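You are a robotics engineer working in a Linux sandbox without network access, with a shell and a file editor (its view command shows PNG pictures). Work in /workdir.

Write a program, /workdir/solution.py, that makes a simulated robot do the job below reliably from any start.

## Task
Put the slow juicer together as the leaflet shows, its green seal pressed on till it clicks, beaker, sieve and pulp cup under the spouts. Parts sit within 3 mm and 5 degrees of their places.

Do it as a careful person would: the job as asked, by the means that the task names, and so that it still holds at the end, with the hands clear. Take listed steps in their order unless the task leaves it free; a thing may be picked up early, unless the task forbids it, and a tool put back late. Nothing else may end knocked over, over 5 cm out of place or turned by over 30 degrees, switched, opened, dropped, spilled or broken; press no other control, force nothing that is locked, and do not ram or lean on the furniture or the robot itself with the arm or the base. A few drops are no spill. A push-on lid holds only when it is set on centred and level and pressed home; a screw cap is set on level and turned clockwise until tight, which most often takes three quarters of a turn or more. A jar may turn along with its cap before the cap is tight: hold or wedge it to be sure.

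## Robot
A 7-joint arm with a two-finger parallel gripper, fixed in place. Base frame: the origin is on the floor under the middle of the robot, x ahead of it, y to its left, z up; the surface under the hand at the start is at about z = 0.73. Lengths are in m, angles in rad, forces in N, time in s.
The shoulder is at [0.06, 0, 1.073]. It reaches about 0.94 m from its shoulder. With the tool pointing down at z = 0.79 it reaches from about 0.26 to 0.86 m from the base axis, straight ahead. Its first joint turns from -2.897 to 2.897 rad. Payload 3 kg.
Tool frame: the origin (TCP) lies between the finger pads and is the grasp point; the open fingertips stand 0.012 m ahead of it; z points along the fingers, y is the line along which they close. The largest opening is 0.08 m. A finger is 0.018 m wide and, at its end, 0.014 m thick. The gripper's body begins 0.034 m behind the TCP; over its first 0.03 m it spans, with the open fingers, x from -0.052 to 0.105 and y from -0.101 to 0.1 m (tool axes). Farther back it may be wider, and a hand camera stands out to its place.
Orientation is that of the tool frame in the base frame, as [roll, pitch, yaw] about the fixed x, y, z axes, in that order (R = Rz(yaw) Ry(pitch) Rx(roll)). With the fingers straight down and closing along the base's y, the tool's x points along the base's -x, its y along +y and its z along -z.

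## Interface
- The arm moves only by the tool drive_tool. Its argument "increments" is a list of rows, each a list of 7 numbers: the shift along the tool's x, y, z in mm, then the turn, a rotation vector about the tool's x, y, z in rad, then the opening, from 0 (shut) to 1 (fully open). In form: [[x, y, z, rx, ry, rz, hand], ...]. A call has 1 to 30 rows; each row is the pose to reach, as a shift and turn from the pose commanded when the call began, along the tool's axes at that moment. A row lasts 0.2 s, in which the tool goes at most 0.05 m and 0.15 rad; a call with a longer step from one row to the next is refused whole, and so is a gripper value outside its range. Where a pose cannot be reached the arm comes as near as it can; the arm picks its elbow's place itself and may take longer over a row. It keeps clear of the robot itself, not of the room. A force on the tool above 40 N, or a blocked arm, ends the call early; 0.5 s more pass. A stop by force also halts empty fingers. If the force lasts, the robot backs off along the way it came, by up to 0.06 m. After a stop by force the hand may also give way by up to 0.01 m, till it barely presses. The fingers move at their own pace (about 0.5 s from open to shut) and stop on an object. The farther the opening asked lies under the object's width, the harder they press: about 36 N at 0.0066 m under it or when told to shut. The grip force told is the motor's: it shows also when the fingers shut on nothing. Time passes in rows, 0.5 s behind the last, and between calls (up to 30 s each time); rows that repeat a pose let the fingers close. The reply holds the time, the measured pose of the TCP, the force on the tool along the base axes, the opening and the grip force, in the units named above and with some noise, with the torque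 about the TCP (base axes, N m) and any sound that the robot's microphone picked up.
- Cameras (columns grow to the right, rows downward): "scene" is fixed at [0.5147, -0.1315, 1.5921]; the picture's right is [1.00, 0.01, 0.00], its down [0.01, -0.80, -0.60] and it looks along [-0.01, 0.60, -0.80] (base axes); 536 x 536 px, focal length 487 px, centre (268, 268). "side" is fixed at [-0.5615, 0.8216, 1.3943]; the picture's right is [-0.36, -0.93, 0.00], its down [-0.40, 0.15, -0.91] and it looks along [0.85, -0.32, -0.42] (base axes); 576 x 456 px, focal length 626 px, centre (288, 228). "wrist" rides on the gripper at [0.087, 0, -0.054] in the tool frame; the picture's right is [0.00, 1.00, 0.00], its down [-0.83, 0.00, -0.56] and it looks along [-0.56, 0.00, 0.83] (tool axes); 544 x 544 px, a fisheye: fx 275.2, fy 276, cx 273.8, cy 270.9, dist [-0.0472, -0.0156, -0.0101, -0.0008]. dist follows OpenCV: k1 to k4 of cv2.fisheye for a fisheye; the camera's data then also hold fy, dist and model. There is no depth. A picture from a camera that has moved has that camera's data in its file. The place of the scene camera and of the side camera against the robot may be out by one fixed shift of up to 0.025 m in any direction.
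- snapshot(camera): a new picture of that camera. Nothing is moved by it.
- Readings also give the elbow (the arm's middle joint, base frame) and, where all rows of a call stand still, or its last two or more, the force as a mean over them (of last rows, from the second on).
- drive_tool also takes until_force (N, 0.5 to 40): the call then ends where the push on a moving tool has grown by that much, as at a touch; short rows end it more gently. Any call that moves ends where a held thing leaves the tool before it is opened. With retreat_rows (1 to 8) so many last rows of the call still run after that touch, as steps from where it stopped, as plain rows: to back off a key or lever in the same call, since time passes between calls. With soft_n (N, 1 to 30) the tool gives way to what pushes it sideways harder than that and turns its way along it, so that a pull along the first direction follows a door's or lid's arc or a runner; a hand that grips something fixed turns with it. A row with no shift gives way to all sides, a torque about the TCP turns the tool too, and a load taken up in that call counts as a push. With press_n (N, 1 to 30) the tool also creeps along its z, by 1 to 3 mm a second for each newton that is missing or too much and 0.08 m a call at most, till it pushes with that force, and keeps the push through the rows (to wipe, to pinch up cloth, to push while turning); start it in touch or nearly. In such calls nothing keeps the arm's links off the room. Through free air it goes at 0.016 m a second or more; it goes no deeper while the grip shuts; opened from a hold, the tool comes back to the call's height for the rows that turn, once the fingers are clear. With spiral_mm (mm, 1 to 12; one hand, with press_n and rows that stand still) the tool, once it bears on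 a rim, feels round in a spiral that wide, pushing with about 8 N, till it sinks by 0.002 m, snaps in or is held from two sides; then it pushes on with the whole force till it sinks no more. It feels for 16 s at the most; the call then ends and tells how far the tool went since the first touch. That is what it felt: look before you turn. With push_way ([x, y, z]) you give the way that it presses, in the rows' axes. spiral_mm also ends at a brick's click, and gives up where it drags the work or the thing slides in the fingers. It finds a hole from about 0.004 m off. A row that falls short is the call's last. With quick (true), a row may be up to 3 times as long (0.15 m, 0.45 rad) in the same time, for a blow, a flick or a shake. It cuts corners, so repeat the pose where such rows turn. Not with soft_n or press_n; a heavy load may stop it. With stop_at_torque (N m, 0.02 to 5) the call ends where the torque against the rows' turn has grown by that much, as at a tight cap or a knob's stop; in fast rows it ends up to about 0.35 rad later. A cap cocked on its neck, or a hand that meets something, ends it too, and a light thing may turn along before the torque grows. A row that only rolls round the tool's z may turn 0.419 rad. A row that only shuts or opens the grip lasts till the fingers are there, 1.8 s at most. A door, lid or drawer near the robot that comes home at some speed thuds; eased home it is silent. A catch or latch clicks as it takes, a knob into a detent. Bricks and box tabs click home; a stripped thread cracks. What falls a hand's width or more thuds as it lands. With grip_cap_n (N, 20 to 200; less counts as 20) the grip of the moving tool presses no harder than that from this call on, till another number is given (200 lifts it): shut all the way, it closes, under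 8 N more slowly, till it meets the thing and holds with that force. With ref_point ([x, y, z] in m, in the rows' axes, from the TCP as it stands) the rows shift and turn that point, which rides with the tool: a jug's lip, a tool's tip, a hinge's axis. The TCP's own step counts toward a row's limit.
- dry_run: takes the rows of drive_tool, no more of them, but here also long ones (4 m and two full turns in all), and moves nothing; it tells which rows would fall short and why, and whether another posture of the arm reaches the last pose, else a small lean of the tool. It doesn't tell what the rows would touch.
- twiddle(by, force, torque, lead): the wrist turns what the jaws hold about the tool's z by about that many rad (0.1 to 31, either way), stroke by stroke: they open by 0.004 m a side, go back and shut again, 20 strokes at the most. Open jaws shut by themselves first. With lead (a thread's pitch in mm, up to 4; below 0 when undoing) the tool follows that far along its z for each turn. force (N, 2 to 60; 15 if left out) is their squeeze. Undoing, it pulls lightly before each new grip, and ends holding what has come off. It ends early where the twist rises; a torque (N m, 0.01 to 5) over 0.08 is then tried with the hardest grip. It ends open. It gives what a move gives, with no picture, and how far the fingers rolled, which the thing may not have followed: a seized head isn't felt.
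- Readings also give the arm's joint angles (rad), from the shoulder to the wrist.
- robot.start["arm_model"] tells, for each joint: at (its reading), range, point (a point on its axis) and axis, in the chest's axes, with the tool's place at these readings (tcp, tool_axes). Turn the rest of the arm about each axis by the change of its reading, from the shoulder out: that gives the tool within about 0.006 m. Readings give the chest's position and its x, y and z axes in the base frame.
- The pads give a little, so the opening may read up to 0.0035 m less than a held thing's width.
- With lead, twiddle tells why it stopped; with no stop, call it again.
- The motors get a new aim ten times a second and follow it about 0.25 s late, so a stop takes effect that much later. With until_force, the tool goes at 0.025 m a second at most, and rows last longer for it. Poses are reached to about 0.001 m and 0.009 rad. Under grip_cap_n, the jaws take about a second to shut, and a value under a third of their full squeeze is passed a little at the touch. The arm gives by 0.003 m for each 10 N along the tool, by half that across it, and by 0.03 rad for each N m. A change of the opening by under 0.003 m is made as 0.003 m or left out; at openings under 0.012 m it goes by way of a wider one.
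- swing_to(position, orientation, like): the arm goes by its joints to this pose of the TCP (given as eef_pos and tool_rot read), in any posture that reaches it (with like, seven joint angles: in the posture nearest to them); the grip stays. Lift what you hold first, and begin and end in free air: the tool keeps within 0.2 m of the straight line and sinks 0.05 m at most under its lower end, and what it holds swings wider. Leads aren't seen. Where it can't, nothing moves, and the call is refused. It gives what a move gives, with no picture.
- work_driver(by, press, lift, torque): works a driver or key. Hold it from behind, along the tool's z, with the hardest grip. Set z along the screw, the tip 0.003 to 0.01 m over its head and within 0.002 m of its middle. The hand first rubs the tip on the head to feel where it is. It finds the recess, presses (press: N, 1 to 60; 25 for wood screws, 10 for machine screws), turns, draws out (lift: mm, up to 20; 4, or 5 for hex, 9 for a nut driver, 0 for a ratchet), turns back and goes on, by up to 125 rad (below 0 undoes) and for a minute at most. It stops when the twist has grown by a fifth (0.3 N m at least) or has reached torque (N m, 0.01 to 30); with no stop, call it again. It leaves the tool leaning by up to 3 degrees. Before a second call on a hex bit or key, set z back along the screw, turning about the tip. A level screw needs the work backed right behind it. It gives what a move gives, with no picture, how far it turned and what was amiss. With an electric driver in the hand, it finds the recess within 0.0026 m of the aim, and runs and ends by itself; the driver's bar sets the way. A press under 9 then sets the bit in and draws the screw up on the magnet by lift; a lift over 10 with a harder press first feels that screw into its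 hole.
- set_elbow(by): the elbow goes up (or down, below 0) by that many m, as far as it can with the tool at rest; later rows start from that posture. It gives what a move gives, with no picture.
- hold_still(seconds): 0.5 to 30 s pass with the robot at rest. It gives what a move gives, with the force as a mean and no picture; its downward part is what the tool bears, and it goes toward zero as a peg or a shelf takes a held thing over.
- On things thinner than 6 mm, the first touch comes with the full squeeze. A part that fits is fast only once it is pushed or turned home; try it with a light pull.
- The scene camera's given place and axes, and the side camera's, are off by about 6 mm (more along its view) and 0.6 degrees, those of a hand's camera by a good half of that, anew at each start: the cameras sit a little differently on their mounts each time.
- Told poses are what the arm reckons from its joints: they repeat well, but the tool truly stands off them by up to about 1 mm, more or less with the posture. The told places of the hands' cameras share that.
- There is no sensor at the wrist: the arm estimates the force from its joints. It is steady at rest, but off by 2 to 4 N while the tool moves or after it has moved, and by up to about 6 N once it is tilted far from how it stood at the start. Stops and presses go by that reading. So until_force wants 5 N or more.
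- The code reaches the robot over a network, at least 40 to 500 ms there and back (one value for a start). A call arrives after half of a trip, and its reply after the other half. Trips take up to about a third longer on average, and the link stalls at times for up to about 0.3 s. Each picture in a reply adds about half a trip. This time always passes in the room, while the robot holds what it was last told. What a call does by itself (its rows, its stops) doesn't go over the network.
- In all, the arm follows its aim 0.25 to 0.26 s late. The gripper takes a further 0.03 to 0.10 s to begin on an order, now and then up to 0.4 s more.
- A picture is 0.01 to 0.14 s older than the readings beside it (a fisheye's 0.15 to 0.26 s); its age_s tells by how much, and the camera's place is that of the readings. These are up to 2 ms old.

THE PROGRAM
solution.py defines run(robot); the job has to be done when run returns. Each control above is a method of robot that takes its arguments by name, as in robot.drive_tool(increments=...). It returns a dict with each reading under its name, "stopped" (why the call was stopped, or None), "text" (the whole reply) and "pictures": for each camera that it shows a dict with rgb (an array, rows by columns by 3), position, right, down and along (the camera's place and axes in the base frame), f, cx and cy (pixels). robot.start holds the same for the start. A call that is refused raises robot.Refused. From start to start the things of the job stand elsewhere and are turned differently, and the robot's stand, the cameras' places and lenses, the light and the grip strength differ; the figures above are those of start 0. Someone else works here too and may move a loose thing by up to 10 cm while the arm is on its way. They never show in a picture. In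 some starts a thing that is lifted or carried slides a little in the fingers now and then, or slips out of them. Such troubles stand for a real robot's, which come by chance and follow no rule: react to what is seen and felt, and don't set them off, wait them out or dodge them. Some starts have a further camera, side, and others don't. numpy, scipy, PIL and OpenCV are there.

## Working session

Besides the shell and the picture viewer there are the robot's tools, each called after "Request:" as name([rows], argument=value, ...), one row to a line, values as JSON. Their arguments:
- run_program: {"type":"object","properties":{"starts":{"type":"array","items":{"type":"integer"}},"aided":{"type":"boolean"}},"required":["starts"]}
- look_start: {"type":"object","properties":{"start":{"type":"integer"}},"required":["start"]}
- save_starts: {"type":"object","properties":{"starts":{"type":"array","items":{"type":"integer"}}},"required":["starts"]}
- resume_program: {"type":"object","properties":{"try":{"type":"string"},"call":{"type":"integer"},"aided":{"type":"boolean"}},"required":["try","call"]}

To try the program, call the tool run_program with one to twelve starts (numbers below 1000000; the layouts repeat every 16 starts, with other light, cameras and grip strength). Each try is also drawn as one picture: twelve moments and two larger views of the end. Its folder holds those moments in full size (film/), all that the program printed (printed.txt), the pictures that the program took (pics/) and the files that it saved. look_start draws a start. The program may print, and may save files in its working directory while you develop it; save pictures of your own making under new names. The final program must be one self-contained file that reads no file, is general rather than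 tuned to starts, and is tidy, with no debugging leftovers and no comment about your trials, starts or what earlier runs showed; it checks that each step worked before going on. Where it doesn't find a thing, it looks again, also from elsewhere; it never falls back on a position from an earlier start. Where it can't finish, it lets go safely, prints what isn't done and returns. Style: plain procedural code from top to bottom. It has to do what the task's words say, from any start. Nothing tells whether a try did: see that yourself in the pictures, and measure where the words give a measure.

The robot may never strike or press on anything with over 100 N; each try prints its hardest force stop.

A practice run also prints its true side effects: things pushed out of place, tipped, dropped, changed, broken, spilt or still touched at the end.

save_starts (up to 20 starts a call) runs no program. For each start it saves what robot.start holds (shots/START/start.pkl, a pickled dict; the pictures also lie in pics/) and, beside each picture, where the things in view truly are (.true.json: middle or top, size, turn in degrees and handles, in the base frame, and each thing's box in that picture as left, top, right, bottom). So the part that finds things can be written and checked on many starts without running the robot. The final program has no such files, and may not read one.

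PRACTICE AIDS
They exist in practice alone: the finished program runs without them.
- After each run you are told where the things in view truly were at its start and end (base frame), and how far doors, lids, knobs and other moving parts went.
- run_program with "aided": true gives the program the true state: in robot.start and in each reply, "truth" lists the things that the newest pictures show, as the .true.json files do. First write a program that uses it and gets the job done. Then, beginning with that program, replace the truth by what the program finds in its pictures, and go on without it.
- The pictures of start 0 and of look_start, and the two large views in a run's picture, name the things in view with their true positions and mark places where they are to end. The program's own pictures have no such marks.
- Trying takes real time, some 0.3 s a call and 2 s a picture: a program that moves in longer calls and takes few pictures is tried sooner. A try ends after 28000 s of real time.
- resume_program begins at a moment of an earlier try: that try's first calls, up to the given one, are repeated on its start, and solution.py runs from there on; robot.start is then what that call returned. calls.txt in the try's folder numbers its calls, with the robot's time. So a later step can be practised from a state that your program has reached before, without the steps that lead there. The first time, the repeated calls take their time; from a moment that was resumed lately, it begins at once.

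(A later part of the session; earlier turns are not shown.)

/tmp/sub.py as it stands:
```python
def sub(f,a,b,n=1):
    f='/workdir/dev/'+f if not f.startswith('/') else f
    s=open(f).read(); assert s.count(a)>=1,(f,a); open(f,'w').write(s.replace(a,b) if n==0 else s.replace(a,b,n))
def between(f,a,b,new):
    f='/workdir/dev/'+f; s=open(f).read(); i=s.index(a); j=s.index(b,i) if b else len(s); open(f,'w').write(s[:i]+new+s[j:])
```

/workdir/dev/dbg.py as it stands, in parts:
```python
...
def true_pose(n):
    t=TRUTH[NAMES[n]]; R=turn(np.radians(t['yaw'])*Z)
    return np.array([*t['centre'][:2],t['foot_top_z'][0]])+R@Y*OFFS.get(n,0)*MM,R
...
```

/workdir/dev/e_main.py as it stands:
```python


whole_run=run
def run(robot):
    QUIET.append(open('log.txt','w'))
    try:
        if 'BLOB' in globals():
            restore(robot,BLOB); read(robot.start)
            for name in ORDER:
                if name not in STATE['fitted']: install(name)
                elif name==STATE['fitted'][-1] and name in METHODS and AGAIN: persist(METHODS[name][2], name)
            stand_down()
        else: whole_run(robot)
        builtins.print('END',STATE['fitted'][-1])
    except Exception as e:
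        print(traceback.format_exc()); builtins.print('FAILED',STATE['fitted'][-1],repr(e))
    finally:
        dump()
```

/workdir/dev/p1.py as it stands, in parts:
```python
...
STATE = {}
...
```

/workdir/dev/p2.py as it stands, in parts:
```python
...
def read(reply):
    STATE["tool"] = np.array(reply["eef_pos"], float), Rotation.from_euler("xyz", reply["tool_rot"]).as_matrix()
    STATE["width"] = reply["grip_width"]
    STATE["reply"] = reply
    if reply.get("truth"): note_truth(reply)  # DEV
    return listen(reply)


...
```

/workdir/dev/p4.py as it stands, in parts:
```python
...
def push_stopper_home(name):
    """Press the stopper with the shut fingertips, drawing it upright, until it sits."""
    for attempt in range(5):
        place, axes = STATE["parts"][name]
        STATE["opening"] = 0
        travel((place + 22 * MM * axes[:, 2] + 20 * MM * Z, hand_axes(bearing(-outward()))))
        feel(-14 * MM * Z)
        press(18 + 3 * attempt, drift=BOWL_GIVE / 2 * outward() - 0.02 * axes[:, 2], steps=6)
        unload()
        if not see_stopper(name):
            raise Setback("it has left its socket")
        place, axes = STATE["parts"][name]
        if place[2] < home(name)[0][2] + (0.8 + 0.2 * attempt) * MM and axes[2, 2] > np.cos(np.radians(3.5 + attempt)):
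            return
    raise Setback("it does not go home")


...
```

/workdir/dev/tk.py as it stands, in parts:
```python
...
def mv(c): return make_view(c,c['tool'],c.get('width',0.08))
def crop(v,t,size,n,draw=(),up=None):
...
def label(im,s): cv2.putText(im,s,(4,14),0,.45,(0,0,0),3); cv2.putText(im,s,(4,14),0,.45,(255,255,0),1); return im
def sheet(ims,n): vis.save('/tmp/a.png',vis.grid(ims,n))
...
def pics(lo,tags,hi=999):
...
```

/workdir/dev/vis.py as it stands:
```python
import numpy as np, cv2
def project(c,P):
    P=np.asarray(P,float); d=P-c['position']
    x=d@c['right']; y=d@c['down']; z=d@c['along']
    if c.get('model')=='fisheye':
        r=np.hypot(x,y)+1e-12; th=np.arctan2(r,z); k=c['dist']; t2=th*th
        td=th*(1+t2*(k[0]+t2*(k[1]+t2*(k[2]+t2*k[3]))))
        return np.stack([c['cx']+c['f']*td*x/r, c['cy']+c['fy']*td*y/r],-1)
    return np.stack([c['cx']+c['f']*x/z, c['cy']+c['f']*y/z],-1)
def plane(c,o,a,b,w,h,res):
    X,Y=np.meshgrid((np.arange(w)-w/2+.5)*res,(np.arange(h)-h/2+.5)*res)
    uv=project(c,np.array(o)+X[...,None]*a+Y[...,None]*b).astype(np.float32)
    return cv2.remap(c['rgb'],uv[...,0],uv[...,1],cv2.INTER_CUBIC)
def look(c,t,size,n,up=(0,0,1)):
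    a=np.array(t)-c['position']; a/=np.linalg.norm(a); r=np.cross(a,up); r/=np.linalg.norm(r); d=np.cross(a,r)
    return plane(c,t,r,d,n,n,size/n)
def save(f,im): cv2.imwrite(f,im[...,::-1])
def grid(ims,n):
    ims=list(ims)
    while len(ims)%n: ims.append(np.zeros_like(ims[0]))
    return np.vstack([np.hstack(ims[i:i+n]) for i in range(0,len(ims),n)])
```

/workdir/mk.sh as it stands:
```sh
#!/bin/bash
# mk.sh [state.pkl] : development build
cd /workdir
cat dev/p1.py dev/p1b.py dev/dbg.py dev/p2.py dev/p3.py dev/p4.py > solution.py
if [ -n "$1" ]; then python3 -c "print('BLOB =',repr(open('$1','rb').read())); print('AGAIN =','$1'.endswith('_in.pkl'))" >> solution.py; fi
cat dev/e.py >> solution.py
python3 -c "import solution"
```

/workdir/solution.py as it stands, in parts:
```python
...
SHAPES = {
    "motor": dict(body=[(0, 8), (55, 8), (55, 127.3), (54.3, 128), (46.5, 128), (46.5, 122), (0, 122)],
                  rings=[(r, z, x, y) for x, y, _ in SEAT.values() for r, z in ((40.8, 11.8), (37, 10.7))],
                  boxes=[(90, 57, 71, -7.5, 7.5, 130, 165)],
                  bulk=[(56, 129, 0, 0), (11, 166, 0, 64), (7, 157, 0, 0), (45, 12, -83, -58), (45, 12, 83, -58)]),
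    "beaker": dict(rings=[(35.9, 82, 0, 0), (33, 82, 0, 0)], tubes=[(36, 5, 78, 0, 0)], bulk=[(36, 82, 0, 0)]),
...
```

```bash
cd /workdir; python3 - <<'E'
exec(open('/tmp/sub.py').read())
sub('p4.py',"""    for attempt in range(5):
        place, axes = STATE["parts"][name]
        STATE["opening"] = 0""","""    for attempt in range(4):
        place, axes = STATE["parts"][name]
        STATE["opening"] = 0""")
sub('p4.py',"np.cos(np.radians(3.5 + attempt))","np.cos(np.radians(6 + attempt))")
E
cp dev/e_main.py dev/e.py; ./mk.sh
```

```text
(no output)
```

Request:
run_program(starts=[32,44,43,40,49,51,52,54], aided=true)

```text
start 32: the program ran to its end; ended at 1099 s after 489 calls; force stops 0; side effects: none; picture: runs/057_start32/film.png
truly, at the start (base frame, m): juicer motor middle [0.463, 0.392, 0.812], turned -45.0 degrees; juicer bowl middle [0.182, 0.521, 0.774], turned -45.0 degrees; wiper frame middle [0.243, 0.641, 0.762], turned -45.0 degrees; juicer strainer middle [0.358, 0.576, 0.765], turned -45.0 degrees; auger middle [0.617, 0.08, 0.771], turned -28.0 degrees; chute lid middle [0.535, 0.159, 0.781], turned -45.0 degrees; fruit pusher middle [0.778, 0.212, 0.773], turned -45.0 degrees; spout stopper middle [0.17, 0.372, 0.739], turned -41.0 degrees; juice beaker middle [0.603, 0.26, 0.775], turned -45.0 degrees; pulp cup middle [0.674, 0.175, 0.775], turned -45.0 degrees; froth sieve middle [0.738, 0.286, 0.747], turned -118.0 degrees; green seal middle [0.559, 0.64, 0.734], turned -107.0 degrees; left draining tray middle [0.26, 0.568, 0.736], turned -45.0 degrees
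truly, at the end (base frame, m): juicer motor middle [0.463, 0.392, 0.812], turned -45.0 degrees; juicer bowl middle [0.476, 0.404, 0.892], turned -44.0 degrees; wiper frame middle [0.473, 0.402, 0.89], turned -50.0 degrees; juicer strainer middle [0.473, 0.402, 0.893], turned -51.0 degrees; auger middle [0.472, 0.402, 0.9], turned 0.0 degrees; chute lid middle [0.477, 0.406, 0.968], turned -44.0 degrees; fruit pusher middle [0.462, 0.391, 0.989], turned -50.0 degrees; spout stopper middle [0.393, 0.415, 0.89], turned 72.0 degrees; juice beaker middle [0.373, 0.419, 0.779], turned -80.0 degrees; pulp cup middle [0.49, 0.302, 0.779], turned -10.0 degrees; froth sieve middle [0.374, 0.42, 0.817], turned -23.0 degrees; green seal middle [0.473, 0.402, 0.867], turned -120.0 degrees
truly, parts that move: coffee mill crank turns from 0 (shut) to 360 (open) degrees: -0 at the start, -0 to -0 on the way, -0 at the end
END pusher

start 44: the program ran to its end; ended at 989 s after 485 calls; force stops 0; side effects: none; picture: runs/057_start44/film.png
truly, at the start (base frame, m): juicer motor middle [0.534, 0.321, 0.812], turned -45.0 degrees; juicer bowl middle [0.253, 0.45, 0.774], turned -45.0 degrees; wiper frame middle [0.313, 0.571, 0.762], turned -45.0 degrees; juicer strainer middle [0.429, 0.505, 0.765], turned -45.0 degrees; auger middle [0.687, -0.015, 0.771], turned -45.0 degrees; chute lid middle [0.606, 0.088, 0.781], turned -45.0 degrees; fruit pusher middle [0.849, 0.115, 0.773], turned 31.0 degrees; spout stopper middle [0.378, 0.407, 0.745], turned -45.0 degrees; juice beaker middle [0.674, 0.189, 0.775], turned -45.0 degrees; pulp cup middle [0.745, 0.104, 0.775], turned -45.0 degrees; froth sieve middle [0.778, 0.222, 0.747], turned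 -45.0 degrees; green seal middle [0.59, 0.612, 0.734], turned -143.0 degrees
truly, at the end (base frame, m): juicer motor middle [0.534, 0.321, 0.812], turned -45.0 degrees; juicer bowl middle [0.547, 0.334, 0.892], turned -45.0 degrees; wiper frame middle [0.544, 0.332, 0.89], turned -39.0 degrees; juicer strainer middle [0.544, 0.331, 0.893], turned -39.0 degrees; auger middle [0.543, 0.331, 0.9], turned -3.0 degrees; chute lid middle [0.548, 0.336, 0.968], turned -44.0 degrees; fruit pusher middle [0.533, 0.321, 0.989], turned 35.0 degrees; spout stopper middle [0.464, 0.345, 0.89], turned -80.0 degrees; juice beaker middle [0.444, 0.349, 0.779], turned -80.0 degrees; pulp cup middle [0.56, 0.231, 0.779], turned 0.0 degrees; froth sieve middle [0.445, 0.349, 0.817], turned -110.0 degrees; green seal middle [0.544, 0.331, 0.867], turned -147.0 degrees
truly, parts that move: coffee mill drawer slides from 0 (shut) to 70 (open) mm: -0 at the start, -0 to -0 on the way, -0 at the end
END pusher

start 43: the program ran to its end; ended at 1011 s after 515 calls; force stops 0; side effects: none; picture: runs/057_start43/film.png
truly, at the start (base frame, m): juicer motor middle [0.534, 0.463, 0.812], turned -45.0 degrees; juicer bowl middle [0.253, 0.592, 0.774], turned -45.0 degrees; wiper frame middle [0.313, 0.712, 0.762], turned -45.0 degrees; juicer strainer middle [0.429, 0.646, 0.765], turned -45.0 degrees; auger middle [0.687, 0.127, 0.771], turned -45.0 degrees; chute lid middle [0.606, 0.229, 0.781], turned -45.0 degrees; fruit pusher middle [0.825, 0.228, 0.773], turned -132.0 degrees; spout stopper middle [0.378, 0.548, 0.745], turned -45.0 degrees; juice beaker middle [0.674, 0.33, 0.775], turned -45.0 degrees; pulp cup middle [0.745, 0.245,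 0.775], turned -45.0 degrees; froth sieve middle [0.778, 0.363, 0.747], turned -45.0 degrees; green seal middle [0.55, 0.727, 0.734], turned -11.0 degrees; right draining tray middle [0.709, 0.259, 0.736], turned -45.0 degrees
truly, at the end (base frame, m): juicer motor middle [0.534, 0.463, 0.812], turned -45.0 degrees; juicer bowl middle [0.547, 0.475, 0.892], turned -45.0 degrees; wiper frame middle [0.543, 0.473, 0.89], turned -40.0 degrees; juicer strainer middle [0.544, 0.473, 0.893], turned -41.0 degrees; auger middle [0.543, 0.472, 0.9], turned -7.0 degrees; chute lid middle [0.548, 0.477, 0.968], turned -45.0 degrees; fruit pusher middle [0.533, 0.462, 0.989], turned -125.0 degrees; spout stopper middle [0.464, 0.487, 0.89], turned -79.0 degrees; juice beaker middle [0.444, 0.49, 0.779], turned -82.0 degrees; pulp cup middle [0.561, 0.373, 0.779], turned 0.0 degrees; froth sieve middle [0.444, 0.489, 0.817], turned -40.0 degrees
truly, parts that move: coffee mill crank turns from 0 (shut) to 360 (open) degrees: -0 at the start, -0 to -0 on the way, -0 at the end
END pusher

start 40: the program ran to its end; ended at 1065 s after 503 calls; force stops 0; side effects: none; picture: runs/057_start40/film.png
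truly, at the start (base frame, m): juicer motor middle [0.534, 0.392, 0.812], turned -45.0 degrees; juicer bowl middle [0.253, 0.521, 0.774], turned -45.0 degrees; wiper frame middle [0.313, 0.641, 0.762], turned -45.0 degrees; juicer strainer middle [0.429, 0.576, 0.765], turned -45.0 degrees; auger middle [0.687, 0.056, 0.771], turned -45.0 degrees; chute lid middle [0.606, 0.159, 0.781], turned -45.0 degrees; fruit pusher middle [0.849, 0.212, 0.773], turned -45.0 degrees; spout stopper middle [0.322, 0.333, 0.741], turned 51.0 degrees; juice beaker middle [0.674, 0.26, 0.775], turned -45.0 degrees; pulp cup middle [0.752, 0.117, 0.775], turned 24.0 degrees; froth sieve middle [0.778, 0.293, 0.747], turned -45.0 degrees; green seal middle [0.39, 0.727, 0.738], turned -9.0 degrees; left draining tray middle [0.33, 0.568, 0.736], turned -45.0 degrees
truly, at the end (base frame, m): juicer motor middle [0.534, 0.392, 0.812], turned -45.0 degrees; juicer bowl middle [0.547, 0.404, 0.892], turned -45.0 degrees; wiper frame middle [0.545, 0.401, 0.89], turned -49.0 degrees; juicer strainer middle [0.544, 0.401, 0.893], turned -49.0 degrees; auger middle [0.543, 0.401, 0.9], turned -8.0 degrees; chute lid middle [0.549, 0.406, 0.968], turned -44.0 degrees; fruit pusher middle [0.535, 0.39, 0.989], turned -20.0 degrees; spout stopper middle [0.465, 0.415, 0.89], turned 33.0 degrees; juice beaker middle [0.444, 0.419, 0.779], turned -93.0 degrees; pulp cup middle [0.562, 0.302, 0.779], turned 60.0 degrees; froth sieve middle [0.445, 0.419, 0.817], turned -40.0 degrees; green seal middle [0.544, 0.401, 0.867], turned 138.0 degrees
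truly, parts that move: coffee mill drawer slides from 0 (shut) to 70 (open) mm: -0 at the start, -0 to -0 on the way, -0 at the end
END pusher

start 49: the program ran to its end; ended at 1040 s after 482 calls; force stops 0; side effects: none; picture: runs/057_start49/film.png
truly, at the start (base frame, m): juicer motor middle [0.534, 0.392, 0.812], turned -45.0 degrees; juicer bowl middle [0.253, 0.521, 0.774], turned -45.0 degrees; wiper frame middle [0.313, 0.641, 0.762], turned -45.0 degrees; juicer strainer middle [0.429, 0.576, 0.765], turned -45.0 degrees; auger middle [0.687, 0.056, 0.771], turned -45.0 degrees; chute lid middle [0.606, 0.159, 0.781], turned -45.0 degrees; fruit pusher middle [0.849, 0.212, 0.773], turned -45.0 degrees; spout stopper middle [0.378, 0.477, 0.745], turned -45.0 degrees; juice beaker middle [0.674, 0.26, 0.775], turned -45.0 degrees; pulp cup middle [0.745, 0.175, 0.775], turned -45.0 degrees; froth sieve middle [0.793, 0.3, 0.747], turned 145.0 degrees; green seal middle [0.366, 0.731, 0.738], turned -78.0 degrees
truly, at the end (base frame, m): juicer motor middle [0.534, 0.392, 0.812], turned -45.0 degrees; juicer bowl middle [0.547, 0.404, 0.892], turned -45.0 degrees; wiper frame middle [0.544, 0.403, 0.89], turned -51.0 degrees; juicer strainer middle [0.544, 0.402, 0.893], turned -50.0 degrees; auger middle [0.543, 0.401, 0.9], turned -2.0 degrees; chute lid middle [0.549, 0.406, 0.968], turned -44.0 degrees; fruit pusher middle [0.534, 0.392, 0.989], turned -21.0 degrees; spout stopper middle [0.464, 0.416, 0.89], turned -78.0 degrees; juice beaker middle [0.444, 0.417, 0.779], turned -79.0 degrees; pulp cup middle [0.561, 0.303, 0.779], turned -10.0 degrees; froth sieve middle [0.444, 0.417, 0.817], turned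 -171.0 degrees; green seal middle [0.544, 0.402, 0.867], turned -79.0 degrees
truly, parts that move: coffee mill drawer slides from 0 (shut) to 70 (open) mm: -0 at the start, -0 to -0 on the way, -0 at the end
END pusher

start 51: the program ran to its end; ended at 1150 s after 545 calls; force stops 0; side effects: none; picture: runs/057_start51/film.png
truly, at the start (base frame, m): juicer motor middle [0.534, 0.392, 0.812], turned -45.0 degrees; juicer bowl middle [0.253, 0.521, 0.774], turned -45.0 degrees; wiper frame middle [0.313, 0.641, 0.762], turned -45.0 degrees; juicer strainer middle [0.429, 0.576, 0.765], turned -45.0 degrees; auger middle [0.716, 0.073, 0.771], turned 7.0 degrees; chute lid middle [0.606, 0.159, 0.781], turned -45.0 degrees; fruit pusher middle [0.849, 0.212, 0.773], turned -45.0 degrees; spout stopper middle [0.378, 0.477, 0.745], turned -45.0 degrees; juice beaker middle [0.674, 0.26, 0.775], turned -45.0 degrees; pulp cup middle [0.771, 0.178, 0.775], turned 133.0 degrees; froth sieve middle [0.796, 0.303, 0.747], turned -170.0 degrees; green seal middle [0.531, 0.685, 0.734], turned 176.0 degrees; right draining tray middle [0.709, 0.189, 0.736], turned -45.0 degrees
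truly, at the end (base frame, m): juicer motor middle [0.534, 0.392, 0.812], turned -45.0 degrees; juicer bowl middle [0.546, 0.404, 0.892], turned -44.0 degrees; wiper frame middle [0.544, 0.402, 0.89], turned -39.0 degrees; juicer strainer middle [0.543, 0.402, 0.893], turned -39.0 degrees; auger middle [0.543, 0.401, 0.9], turned 2.0 degrees; chute lid middle [0.547, 0.405, 0.968], turned -44.0 degrees; fruit pusher middle [0.532, 0.389, 0.989], turned -20.0 degrees; spout stopper middle [0.464, 0.415, 0.89], turned -78.0 degrees; juice beaker middle [0.444, 0.419, 0.779], turned -76.0 degrees; pulp cup middle [0.561, 0.302, 0.779], turned 178.0 degrees; froth sieve middle [0.444, 0.419, 0.817], turned -125.0 degrees; green seal middle [0.543, 0.402, 0.867], turned -14.0 degrees
truly, parts that move: coffee mill drawer slides from 0 (shut) to 70 (open) mm: -0 at the start, -0 to -0 on the way, -0 at the end
END pusher

start 52: the program ran to its end; ended at 1011 s after 547 calls; force stops 0; side effects: none; picture: runs/057_start52/film.png
truly, at the start (base frame, m): juicer motor middle [0.498, 0.427, 0.812], turned -45.0 degrees; juicer bowl middle [0.217, 0.556, 0.774], turned -45.0 degrees; wiper frame middle [0.278, 0.677, 0.762], turned -45.0 degrees; juicer strainer middle [0.393, 0.611, 0.765], turned -45.0 degrees; auger middle [0.651, 0.091, 0.771], turned -45.0 degrees; chute lid middle [0.57, 0.194, 0.781], turned -45.0 degrees; fruit pusher middle [0.813, 0.247, 0.773], turned -45.0 degrees; spout stopper middle [0.252, 0.428, 0.745], turned -93.0 degrees; juice beaker middle [0.639, 0.295, 0.775], turned -45.0 degrees; pulp cup middle [0.703, 0.161, 0.775], turned -140.0 degrees; froth sieve middle [0.742, 0.328, 0.747], turned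 -45.0 degrees; green seal middle [0.438, 0.783, 0.734], turned -138.0 degrees; left draining tray middle [0.295, 0.603, 0.736], turned -45.0 degrees
truly, at the end (base frame, m): juicer motor middle [0.498, 0.427, 0.812], turned -45.0 degrees; juicer bowl middle [0.511, 0.44, 0.892], turned -45.0 degrees; wiper frame middle [0.508, 0.438, 0.89], turned -40.0 degrees; juicer strainer middle [0.508, 0.438, 0.893], turned -40.0 degrees; auger middle [0.508, 0.437, 0.9], turned 1.0 degrees; chute lid middle [0.512, 0.441, 0.968], turned -44.0 degrees; fruit pusher middle [0.497, 0.426, 0.989], turned -33.0 degrees; spout stopper middle [0.429, 0.452, 0.891], turned -127.0 degrees; juice beaker middle [0.406, 0.455, 0.779], turned -74.0 degrees; pulp cup middle [0.524, 0.338, 0.779], turned -95.0 degrees; froth sieve middle [0.407, 0.455, 0.817], turned -30.0 degrees; green seal middle [0.507, 0.438, 0.867], turned 140.0 degrees
truly, parts that move: coffee mill crank turns from 0 (shut) to 360 (open) degrees: -0 at the start, -0 to -0 on the way, -0 at the end; pepper mill crank turns from 0 (shut) to 360 (open) degrees: 0 at the start, 0 to 0 on the way, 0 at the end
END pusher

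start 54: the program ran to its end; ended at 911 s after 468 calls; force stops 0; side effects: none; picture: runs/057_start54/film.png
truly, at the start (base frame, m): juicer motor middle [0.427, 0.357, 0.812], turned -45.0 degrees; juicer bowl middle [0.147, 0.486, 0.774], turned -45.0 degrees; wiper frame middle [0.207, 0.606, 0.762], turned -45.0 degrees; juicer strainer middle [0.322, 0.54, 0.765], turned -45.0 degrees; auger middle [0.554, 0.025, 0.771], turned 39.0 degrees; chute lid middle [0.5, 0.123, 0.781], turned -45.0 degrees; fruit pusher middle [0.742, 0.177, 0.773], turned -45.0 degrees; spout stopper middle [0.272, 0.442, 0.745], turned -45.0 degrees; juice beaker middle [0.568, 0.224, 0.775], turned -45.0 degrees; pulp cup middle [0.674, 0.114, 0.775], turned 172.0 degrees; froth sieve middle [0.672, 0.257, 0.747], turned -45.0 degrees; green seal middle [0.438, 0.619, 0.734], turned 44.0 degrees; right draining tray middle [0.603, 0.153, 0.736], turned -45.0 degrees
truly, at the end (base frame, m): juicer motor middle [0.428, 0.357, 0.812], turned -45.0 degrees; juicer bowl middle [0.44, 0.368, 0.892], turned -44.0 degrees; wiper frame middle [0.437, 0.366, 0.89], turned -50.0 degrees; juicer strainer middle [0.437, 0.366, 0.893], turned -49.0 degrees; auger middle [0.437, 0.366, 0.9], turned 3.0 degrees; chute lid middle [0.441, 0.37, 0.968], turned -44.0 degrees; fruit pusher middle [0.426, 0.355, 0.989], turned -49.0 degrees; spout stopper middle [0.357, 0.379, 0.891], turned -78.0 degrees; juice beaker middle [0.337, 0.383, 0.779], turned -89.0 degrees; pulp cup middle [0.456, 0.267, 0.779], turned -153.0 degrees; froth sieve middle [0.338, 0.383, 0.817], turned -30.0 degrees
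truly, parts that move: coffee mill crank turns from 0 (shut) to 360 (open) degrees: -0 at the start, -0 to -0 on the way, -0 at the end; coffee mill drawer slides from 0 (shut) to 70 (open) mm: -0 at the start, -0 to -0 on the way, -0 at the end
END pusher
```

```bash
cd /workdir; for r in runs/057*; do echo "== $r"; grep -E "^[a-z]+: |heard|stop |SHORT|MET|NOT |LOCATE|Stopped|together" $r/log.txt | cut -c1-170; done
```

```text
== runs/057_start32
   LOCATE stopper True [ -9. -12.  -9.] err [-2.3 -2.   4. ] [(0.86, 0.79)]
stopper: it is no longer where it was.
   LOCATE stopper True [ -9. -10.  -9.] err [-3.  -2.5  4. ] [(0.86, 0.75)]
stopper: it is no longer where it was.
      stop 629.5 stopped in row 3: the held thing left the tool; the commanded pose is now the measured one [0.1769, 0.5189, 0.7488] [-0.6, -2.4, 4.3]
      heard snap 731.6
The juicer is put together.
== runs/057_start40
      heard snap 680.8
The juicer is put together.
== runs/057_start43
   LOCATE lid False [0. 0. 0.] err [-1.   1.1  0. ] -0.7d [(0.44, 0.22)]
   LOCATE stopper True [ 3. 15.  9.] err [ 3.  15.4  9. ] LYING [(0.55, 0.77)]
   LOCATE stopper True [ -3. -16.  -9.] err [ 0.4 -0.2 -0. ] [(0.93, 0.97), (0.55, 0.97)]
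      heard snap 664.5
lid: it is no longer where it was.
lid: it is no longer where it was.
The juicer is put together.
== runs/057_start44
      heard snap 645.2
The juicer is put together.
== runs/057_start49
      heard snap 661.5
The juicer is put together.
== runs/057_start51
      heard snap 685.6
      stop 895.6 stopped in row 3: the held thing left the tool; the commanded pose is now the measured one [0.7707, 0.1791, 0.949] [-1.3, -1.8, 0.1]
auger: it slipped from the fingers.
   LOCATE pusher False [0. 0. 0.] err [ 0.9  0.5 -0. ] []
   LOCATE auger True [   7.   -2. -141.] err [4.3 1.1 0. ] [(0.7, 0.76), (0.49, 0.26), (0.43, 0.27)]
      stop 993.0 stopped in row 7: the held thing left the tool; the commanded pose is now the measured one [0.5909, 0.1443, 0.848] [-0.2, -2.4, 0.3]
lid: it slipped from the fingers.
   LOCATE lid True [ -6.   3. -29.] err [ 0.   1.2 -0. ] -0.2d [(0.66, 0.38), (0.44, 0.23), (0.55, 0.38)]
      stop 1020.3 stopped in row 9: the held thing left the tool; the commanded pose is now the measured one [0.5838, 0.1468, 0.8502] [-0.9, -0.5, 0.5]
lid: it slipped from the fingers.
   LOCATE lid True [ -1.   0. -31.] err [ 0.6  0.8 -0. ] -0.9d [(0.67, 0.39), (0.55, 0.39)]
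The juicer is put together.
== runs/057_start52
      heard snap 589.3
The juicer is put together.
== runs/057_start54
      stop 457.5 stopped in row 1: the held thing left the tool; the commanded pose is now the measured one [0.4398, 0.6189, 0.7444] [-0.8, -1.0, 1.5]
      heard snap 569.8
The juicer is put together.
```

View /workdir/runs/057_start43/film.png

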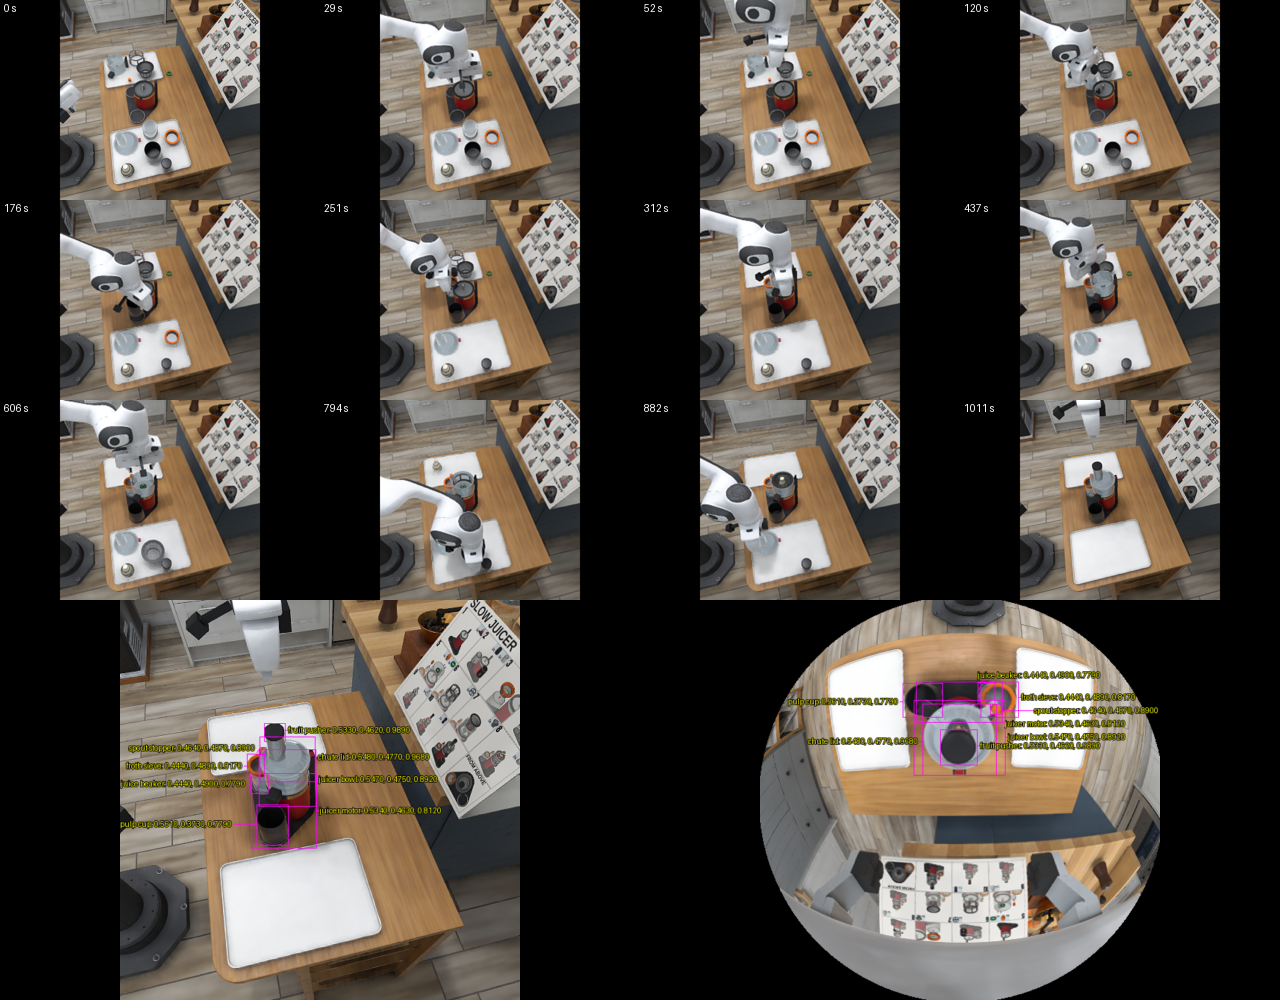

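```bash
cd /workdir; grep -E "take (stopper|lid)|LOCATE" runs/057_start32/log.txt runs/057_start43/log.txt | cut -c1-220; echo; grep -h "take " runs/057*/log.txt | sed 's/  */ /g' | awk '{print}' | grep -E "lid|bowl|beaker" | cut -c1-160
```

```text
runs/057_start32/log.txt:   LOCATE stopper True [ -9. -12.  -9.] err [-2.3 -2.   4. ] [(0.86, 0.79)]
runs/057_start32/log.txt:   take stopper [45.  0.] err [ 6.3  8.  13. ] LYING [(0.71, 0.77)]
runs/057_start32/log.txt:   LOCATE stopper True [ -9. -10.  -9.] err [-3.  -2.5  4. ] [(0.86, 0.75)]
runs/057_start32/log.txt:   take stopper [45.  0.] err [ 6.5  8.  13. ] LYING [(0.71, 0.77)]
runs/057_start32/log.txt:   take stopper [56. 20.] err [ 6.4  7.6 13. ] LYING [(0.6, 0.82)]
runs/057_start32/log.txt:   take lid [50.  0.] err [-0.5  0.5 -0.2] 0.2d [(0.59, 0.65), (0.45, 0.41)]
runs/057_start43/log.txt:   LOCATE lid False [0. 0. 0.] err [-1.   1.1  0. ] -0.7d [(0.44, 0.22)]
runs/057_start43/log.txt:   LOCATE stopper True [ 3. 15.  9.] err [ 3.  15.4  9. ] LYING [(0.55, 0.77)]
runs/057_start43/log.txt:   LOCATE stopper True [ -3. -16.  -9.] err [ 0.4 -0.2 -0. ] [(0.93, 0.97), (0.55, 0.97)]
runs/057_start43/log.txt:   take stopper [189. -42.] err [0.  0.1 0. ] [(0.95, 0.96), (0.55, 0.96)]
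runs/057_start43/log.txt:   take lid [40.  0.] err [-0.8  0.5  0. ] -0.1d [(0.55, 0.31), (0.51, 0.22)]
runs/057_start43/log.txt:   take lid [40.  0.] err [-0.6  1.4 -0. ] -0.4d [(0.53, 0.29), (0.52, 0.2)]
runs/057_start43/log.txt:   take lid [40.  0.] err [-1.1  0.5 -0.1] -0.2d [(0.64, 0.48), (0.52, 0.29), (0.45, 0.26)]

 take beaker [40. 0.] err [-0.4 0.1 -0.1] [(0.62, 0.74)]
 take bowl [46. 0.] err [-0.9 0.3 0.1] 0.4d [(0.6, 0.63)]
 take lid [50. 0.] err [-0.5 0.5 -0.2] 0.2d [(0.59, 0.65), (0.45, 0.41)]
 take beaker [50. 0.] err [-0.1 -1.8 -0. ] [(0.67, 0.57)]
 take bowl [46. 0.] err [-0.3 -1.5 0.1] 0.4d [(0.53, 0.54), (0.55, 0.28)]
 take lid [50. 0.] err [-0.4 -1.6 0.1] 3.2d [(0.61, 0.44), (0.48, 0.25)]
 take beaker [40. 0.] err [-1. 0.2 -0.1] [(0.63, 0.67)]
 take bowl [45. 0.] err [-1.1 0. 0.1] -0.0d [(0.57, 0.53), (0.55, 0.19), (0.55, 0.53), (0.44, 0.25)]
 take lid [40. 0.] err [-0.8 0.5 0. ] -0.1d [(0.55, 0.31), (0.51, 0.22)]
 take lid [40. 0.] err [-0.6 1.4 -0. ] -0.4d [(0.53, 0.29), (0.52, 0.2)]
 take lid [40. 0.] err [-1.1 0.5 -0.1] -0.2d [(0.64, 0.48), (0.52, 0.29), (0.45, 0.26)]
 take beaker [40. 0.] err [-0.7 -1.6 -0.2] [(0.64, 0.71)]
 take bowl [45. 0.] err [-1. -0.9 0. ] 0.1d [(0.62, 0.62)]
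 take lid [40. 0.] err [-0.9 -1. -0.1] -0.0d [(0.62, 0.61), (0.48, 0.4)]
 take beaker [40. 0.] err [-0.1 -0.3 -0.3] [(0.61, 0.62)]
 take bowl [45. 0.] err [-0.7 0.2 -0.1] 0.2d [(0.65, 0.63)]
 take lid [40. 0.] err [-0.2 0. -0.3] -0.1d [(0.63, 0.63), (0.48, 0.29), (0.43, 0.38)]
 take beaker [40. 0.] err [-0. -0.1 -0.1] [(0.61, 0.52)]
 take bowl [45. 0.] err [-0.5 0.5 0.2] 0.0d [(0.62, 0.6)]
 take lid [40. 0.] err [-0.4 0.3 -0.1] 0.1d [(0.59, 0.54), (0.47, 0.37)]
 take lid [40. 0.] err [-0.2 0.7 -0.1] 0.2d [(0.62, 0.57), (0.46, 0.36), (0.42, 0.34)]
 take lid [40. 0.] err [-0.3 0.7 -0.1] -0.4d [(0.59, 0.56), (0.44, 0.34)]
 take beaker [40. 0.] err [1.1 0.6 0. ] [(0.6, 0.64)]
 take bowl [45. 0.] err [1.5 1.9 0.2] -0.1d [(0.65, 0.59), (0.55, 0.19)]
 take lid [40. 0.] err [ 2. 0.6 -0.1] -0.2d [(0.62, 0.56), (0.54, 0.4), (0.44, 0.36)]
 take beaker [50. 0.] err [ 0.3 -0.5 -0.2] [(0.62, 0.69)]
 take bowl [46. 0.] err [ 0.4 -0.9 -0.1] 0.3d [(0.62, 0.61)]
 take lid [50. 0.] err [ 0. -0.2 -0.2] -0.1d [(0.62, 0.52), (0.53, 0.26), (0.43, 0.29)]
```

```bash
cd /workdir; cat dev/tk.py; cat /tmp/t20.py
```

```text
import sys,pickle; sys.path.insert(0,'/workdir/dev')
exec(''.join(open(f'/workdir/dev/{f}.py').read() for f in ('p1','p1b','dbg','p2','p3','p4')))
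import vis
np.set_printoptions(precision=2,suppress=True,linewidth=200)
U=np.array([1,-1,0])/2**.5; V=np.array([1,1,0])/2**.5
def load(run): return pickle.load(open(f'/workdir/runs/{run}/pics.pkl','rb'))
def mv(c): return make_view(c,c['tool'],c.get('width',0.08))
def crop(v,t,size,n,draw=(),up=None):
    eye=camera(v)[0]; a=unit(t-eye); r=unit(np.cross(a,up if up is not None else Z if abs(a[2])<.995 else V)); d=np.cross(a,r)
    g=(np.arange(n)-n/2+.5)*size/n; P=t+g[None,:,None]*r+g[:,None,None]*d
    im=sample(np.ascontiguousarray(v['rgb']),project(v,P)).copy()
    for it in draw:
        p=outline(it[0],it[1],v)[0] if isinstance(it,tuple) else it
        q=eye+(p-eye)*(((t-eye)@a)/((p-eye)@a))[:,None]-t
        for x,y in zip(q@r,q@d): cv2.circle(im,(int(round((x/size*n+n/2-.5)*16)),int(round((y/size*n+n/2-.5)*16))),14,(255,0,255),-1,cv2.LINE_AA,4)
    return im
def label(im,s): cv2.putText(im,s,(4,14),0,.45,(0,0,0),3); cv2.putText(im,s,(4,14),0,.45,(255,255,0),1); return im
def sheet(ims,n): vis.save('/tmp/a.png',vis.grid(ims,n))
import os
def pics(lo,tags,hi=999):
    for r in sorted(os.listdir('/workdir/runs')):
        if not os.path.exists(f'/workdir/runs/{r}/pics.pkl') or not lo<=int(r[:3])<=hi: continue
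        for c in load(r):
            if any(c['name'].startswith(t) for t in tags):
                TRUTH.clear()
                for t in c['truth'] or []: TRUTH[t['name']]=t
                SEEN[:]=list(TRUTH)
                STATE.update(mount=c['mount'],held=c['held'],tool=c['tool'],width=c['width'],grip=c['grip'],parts=dict(c['parts'])); DBG.clear()
                yield r[:3]+'_'+r.split('start')[1],c
import json
def shot(s,cam='wrist'):
    d=pickle.load(open(f'/workdir/shots/{s}/start.pkl','rb')); TRUTH.clear()
    for cm in ('wrist','side','scene'):
        for t in json.load(open(f'/workdir/shots/{s}/pics/000_{cm}.true.json'))['things']: TRUTH[t['name']]=t
    STATE['mount']=np.zeros(6); tool=np.array(d['eef_pos']),Rotation.from_euler('xyz',d['tool_rot']).as_matrix()
    return make_view(d['pictures'][cam],tool if cam=='wrist' else None,.08)
SHOTS=list(range(16))+list(range(100,160))
exec(open('/workdir/dev/tk.py').read())
# true vs false merits over survey sets, locate and take views
def evalone(n,vs,mid,span):
    DBG.clear(); tp=true_pose(n); keepp=STATE['parts'].get(n); ok=find(n,vs,mid,span)
    tr=[d for d in DBG if np.linalg.norm((d[3]-tp[0])[:2])<.02]; fa=[d for d in DBG if np.linalg.norm((d[3]-tp[0])[:2])>=.03]
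    P=STATE['parts'].get(n); e=np.linalg.norm((P[0]+(0 if is_upright(P) else .011)*P[1][:,2]-tp[0])[:2])*1000 if ok else -1
    if ok and n in('bowl','lid') and abs(np.degrees(turn_between(tp[1],STATE['parts'][n][1])[2]))>3: e+=100
    STATE['parts'][n]=tp
    return max([(d[1]+d[2],d[1],d[2]) for d in tr],default=(0,0,0)),max([(d[1]+d[2],d[1],d[2]) for d in fa if d[2]>.25],default=(0,0,0)),e
names=sys.argv[2:]; lo=int(sys.argv[1]); res={n:[] for n in names}; sets={}
def others(n):
    STATE['parts']={k:true_pose(k) for k in list(CUES)[:list(CUES).index(n)] if NAMES[k] in TRUTH}
for r,c in pics(lo,["survey","locate","take"],48):
    if c['name']=='survey':
        sets.setdefault(r,[]).append(c)
        if len(sets[r])==3:
            for q in sets[r]:
                for t in q['truth'] or []: TRUTH[t['name']]=t
            vs=[mv(q) for q in sets[r]]
            for n in names:
                if NAMES[n] in TRUTH: others(n); res[n].append((r[4:]+'S',*evalone(n,vs,c['parts']['motor'][0],.6)))
        continue
    t=c['name'].split()[1]; v=None
    for n in names:
        if NAMES[n] not in TRUTH or TRUTH[NAMES[n]]['foot_top_z'][0]>.7365 or t not in c['parts']: continue
        p=true_pose(n)[0]
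        if n==t or (c['name'][0]=='l' and np.linalg.norm(p-c['parts'][t][0])<.25):
            if (r,c['name'],n) in sets: continue
            sets[r,c['name'],n]=1; v=v or mv(c); STATE['parts']=dict(c['parts'])
            res[n].append((r[4:]+(c['name'][0].upper() if n==t else 'n'),*evalone(n,[v],p,.03 if c['name'][0]=='t' else .13)))
for n,o in res.items():
    o.sort(key=lambda x:x[1][0]); own=[x for x in o if x[0][-1]!='n']; nb=[x for x in o if x[0][-1]=='n']
    print(n,len(own),'low:',' '.join(f"{a}:{t[1]:.2f}+{t[2]:.2f}({e:.0f})" for a,t,f,e in own[:7]),'| med',round(own[len(own)//2][1][0],2))
    print('    neighbours',len(nb),' '.join(f"{a}:{t[1]:.2f}+{t[2]:.2f}({e:.0f})" for a,t,f,e in nb[:5]))
    print('    false:',' '.join(f"{a}:{f[1]:.2f}+{f[2]:.2f}" for a,t,f,e in sorted(o,key=lambda x:-x[2][0])[:5]),' wrong:',[(a,round(e)) for a,t,f,e in o if e>7])
```

```bash
cd /workdir; cat > /tmp/t30.py <<'E'
exec(open('/workdir/dev/tk.py').read())
ims=[]
for r,c in pics(57,["take lid"]):
    if r not in('057_43','057_40'): continue
    v=mv(c); p=true_pose('lid')
    ims.append(label(crop(v,p[0]+.02*Z,.22,400),r))
    ims.append(label(crop(v,p[0]+.02*Z,.22,400,[(SHAPES['lid'],p)]),r))
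sheet(ims,4)
E
python3 /tmp/t30.py
```

```text
(no output)
```

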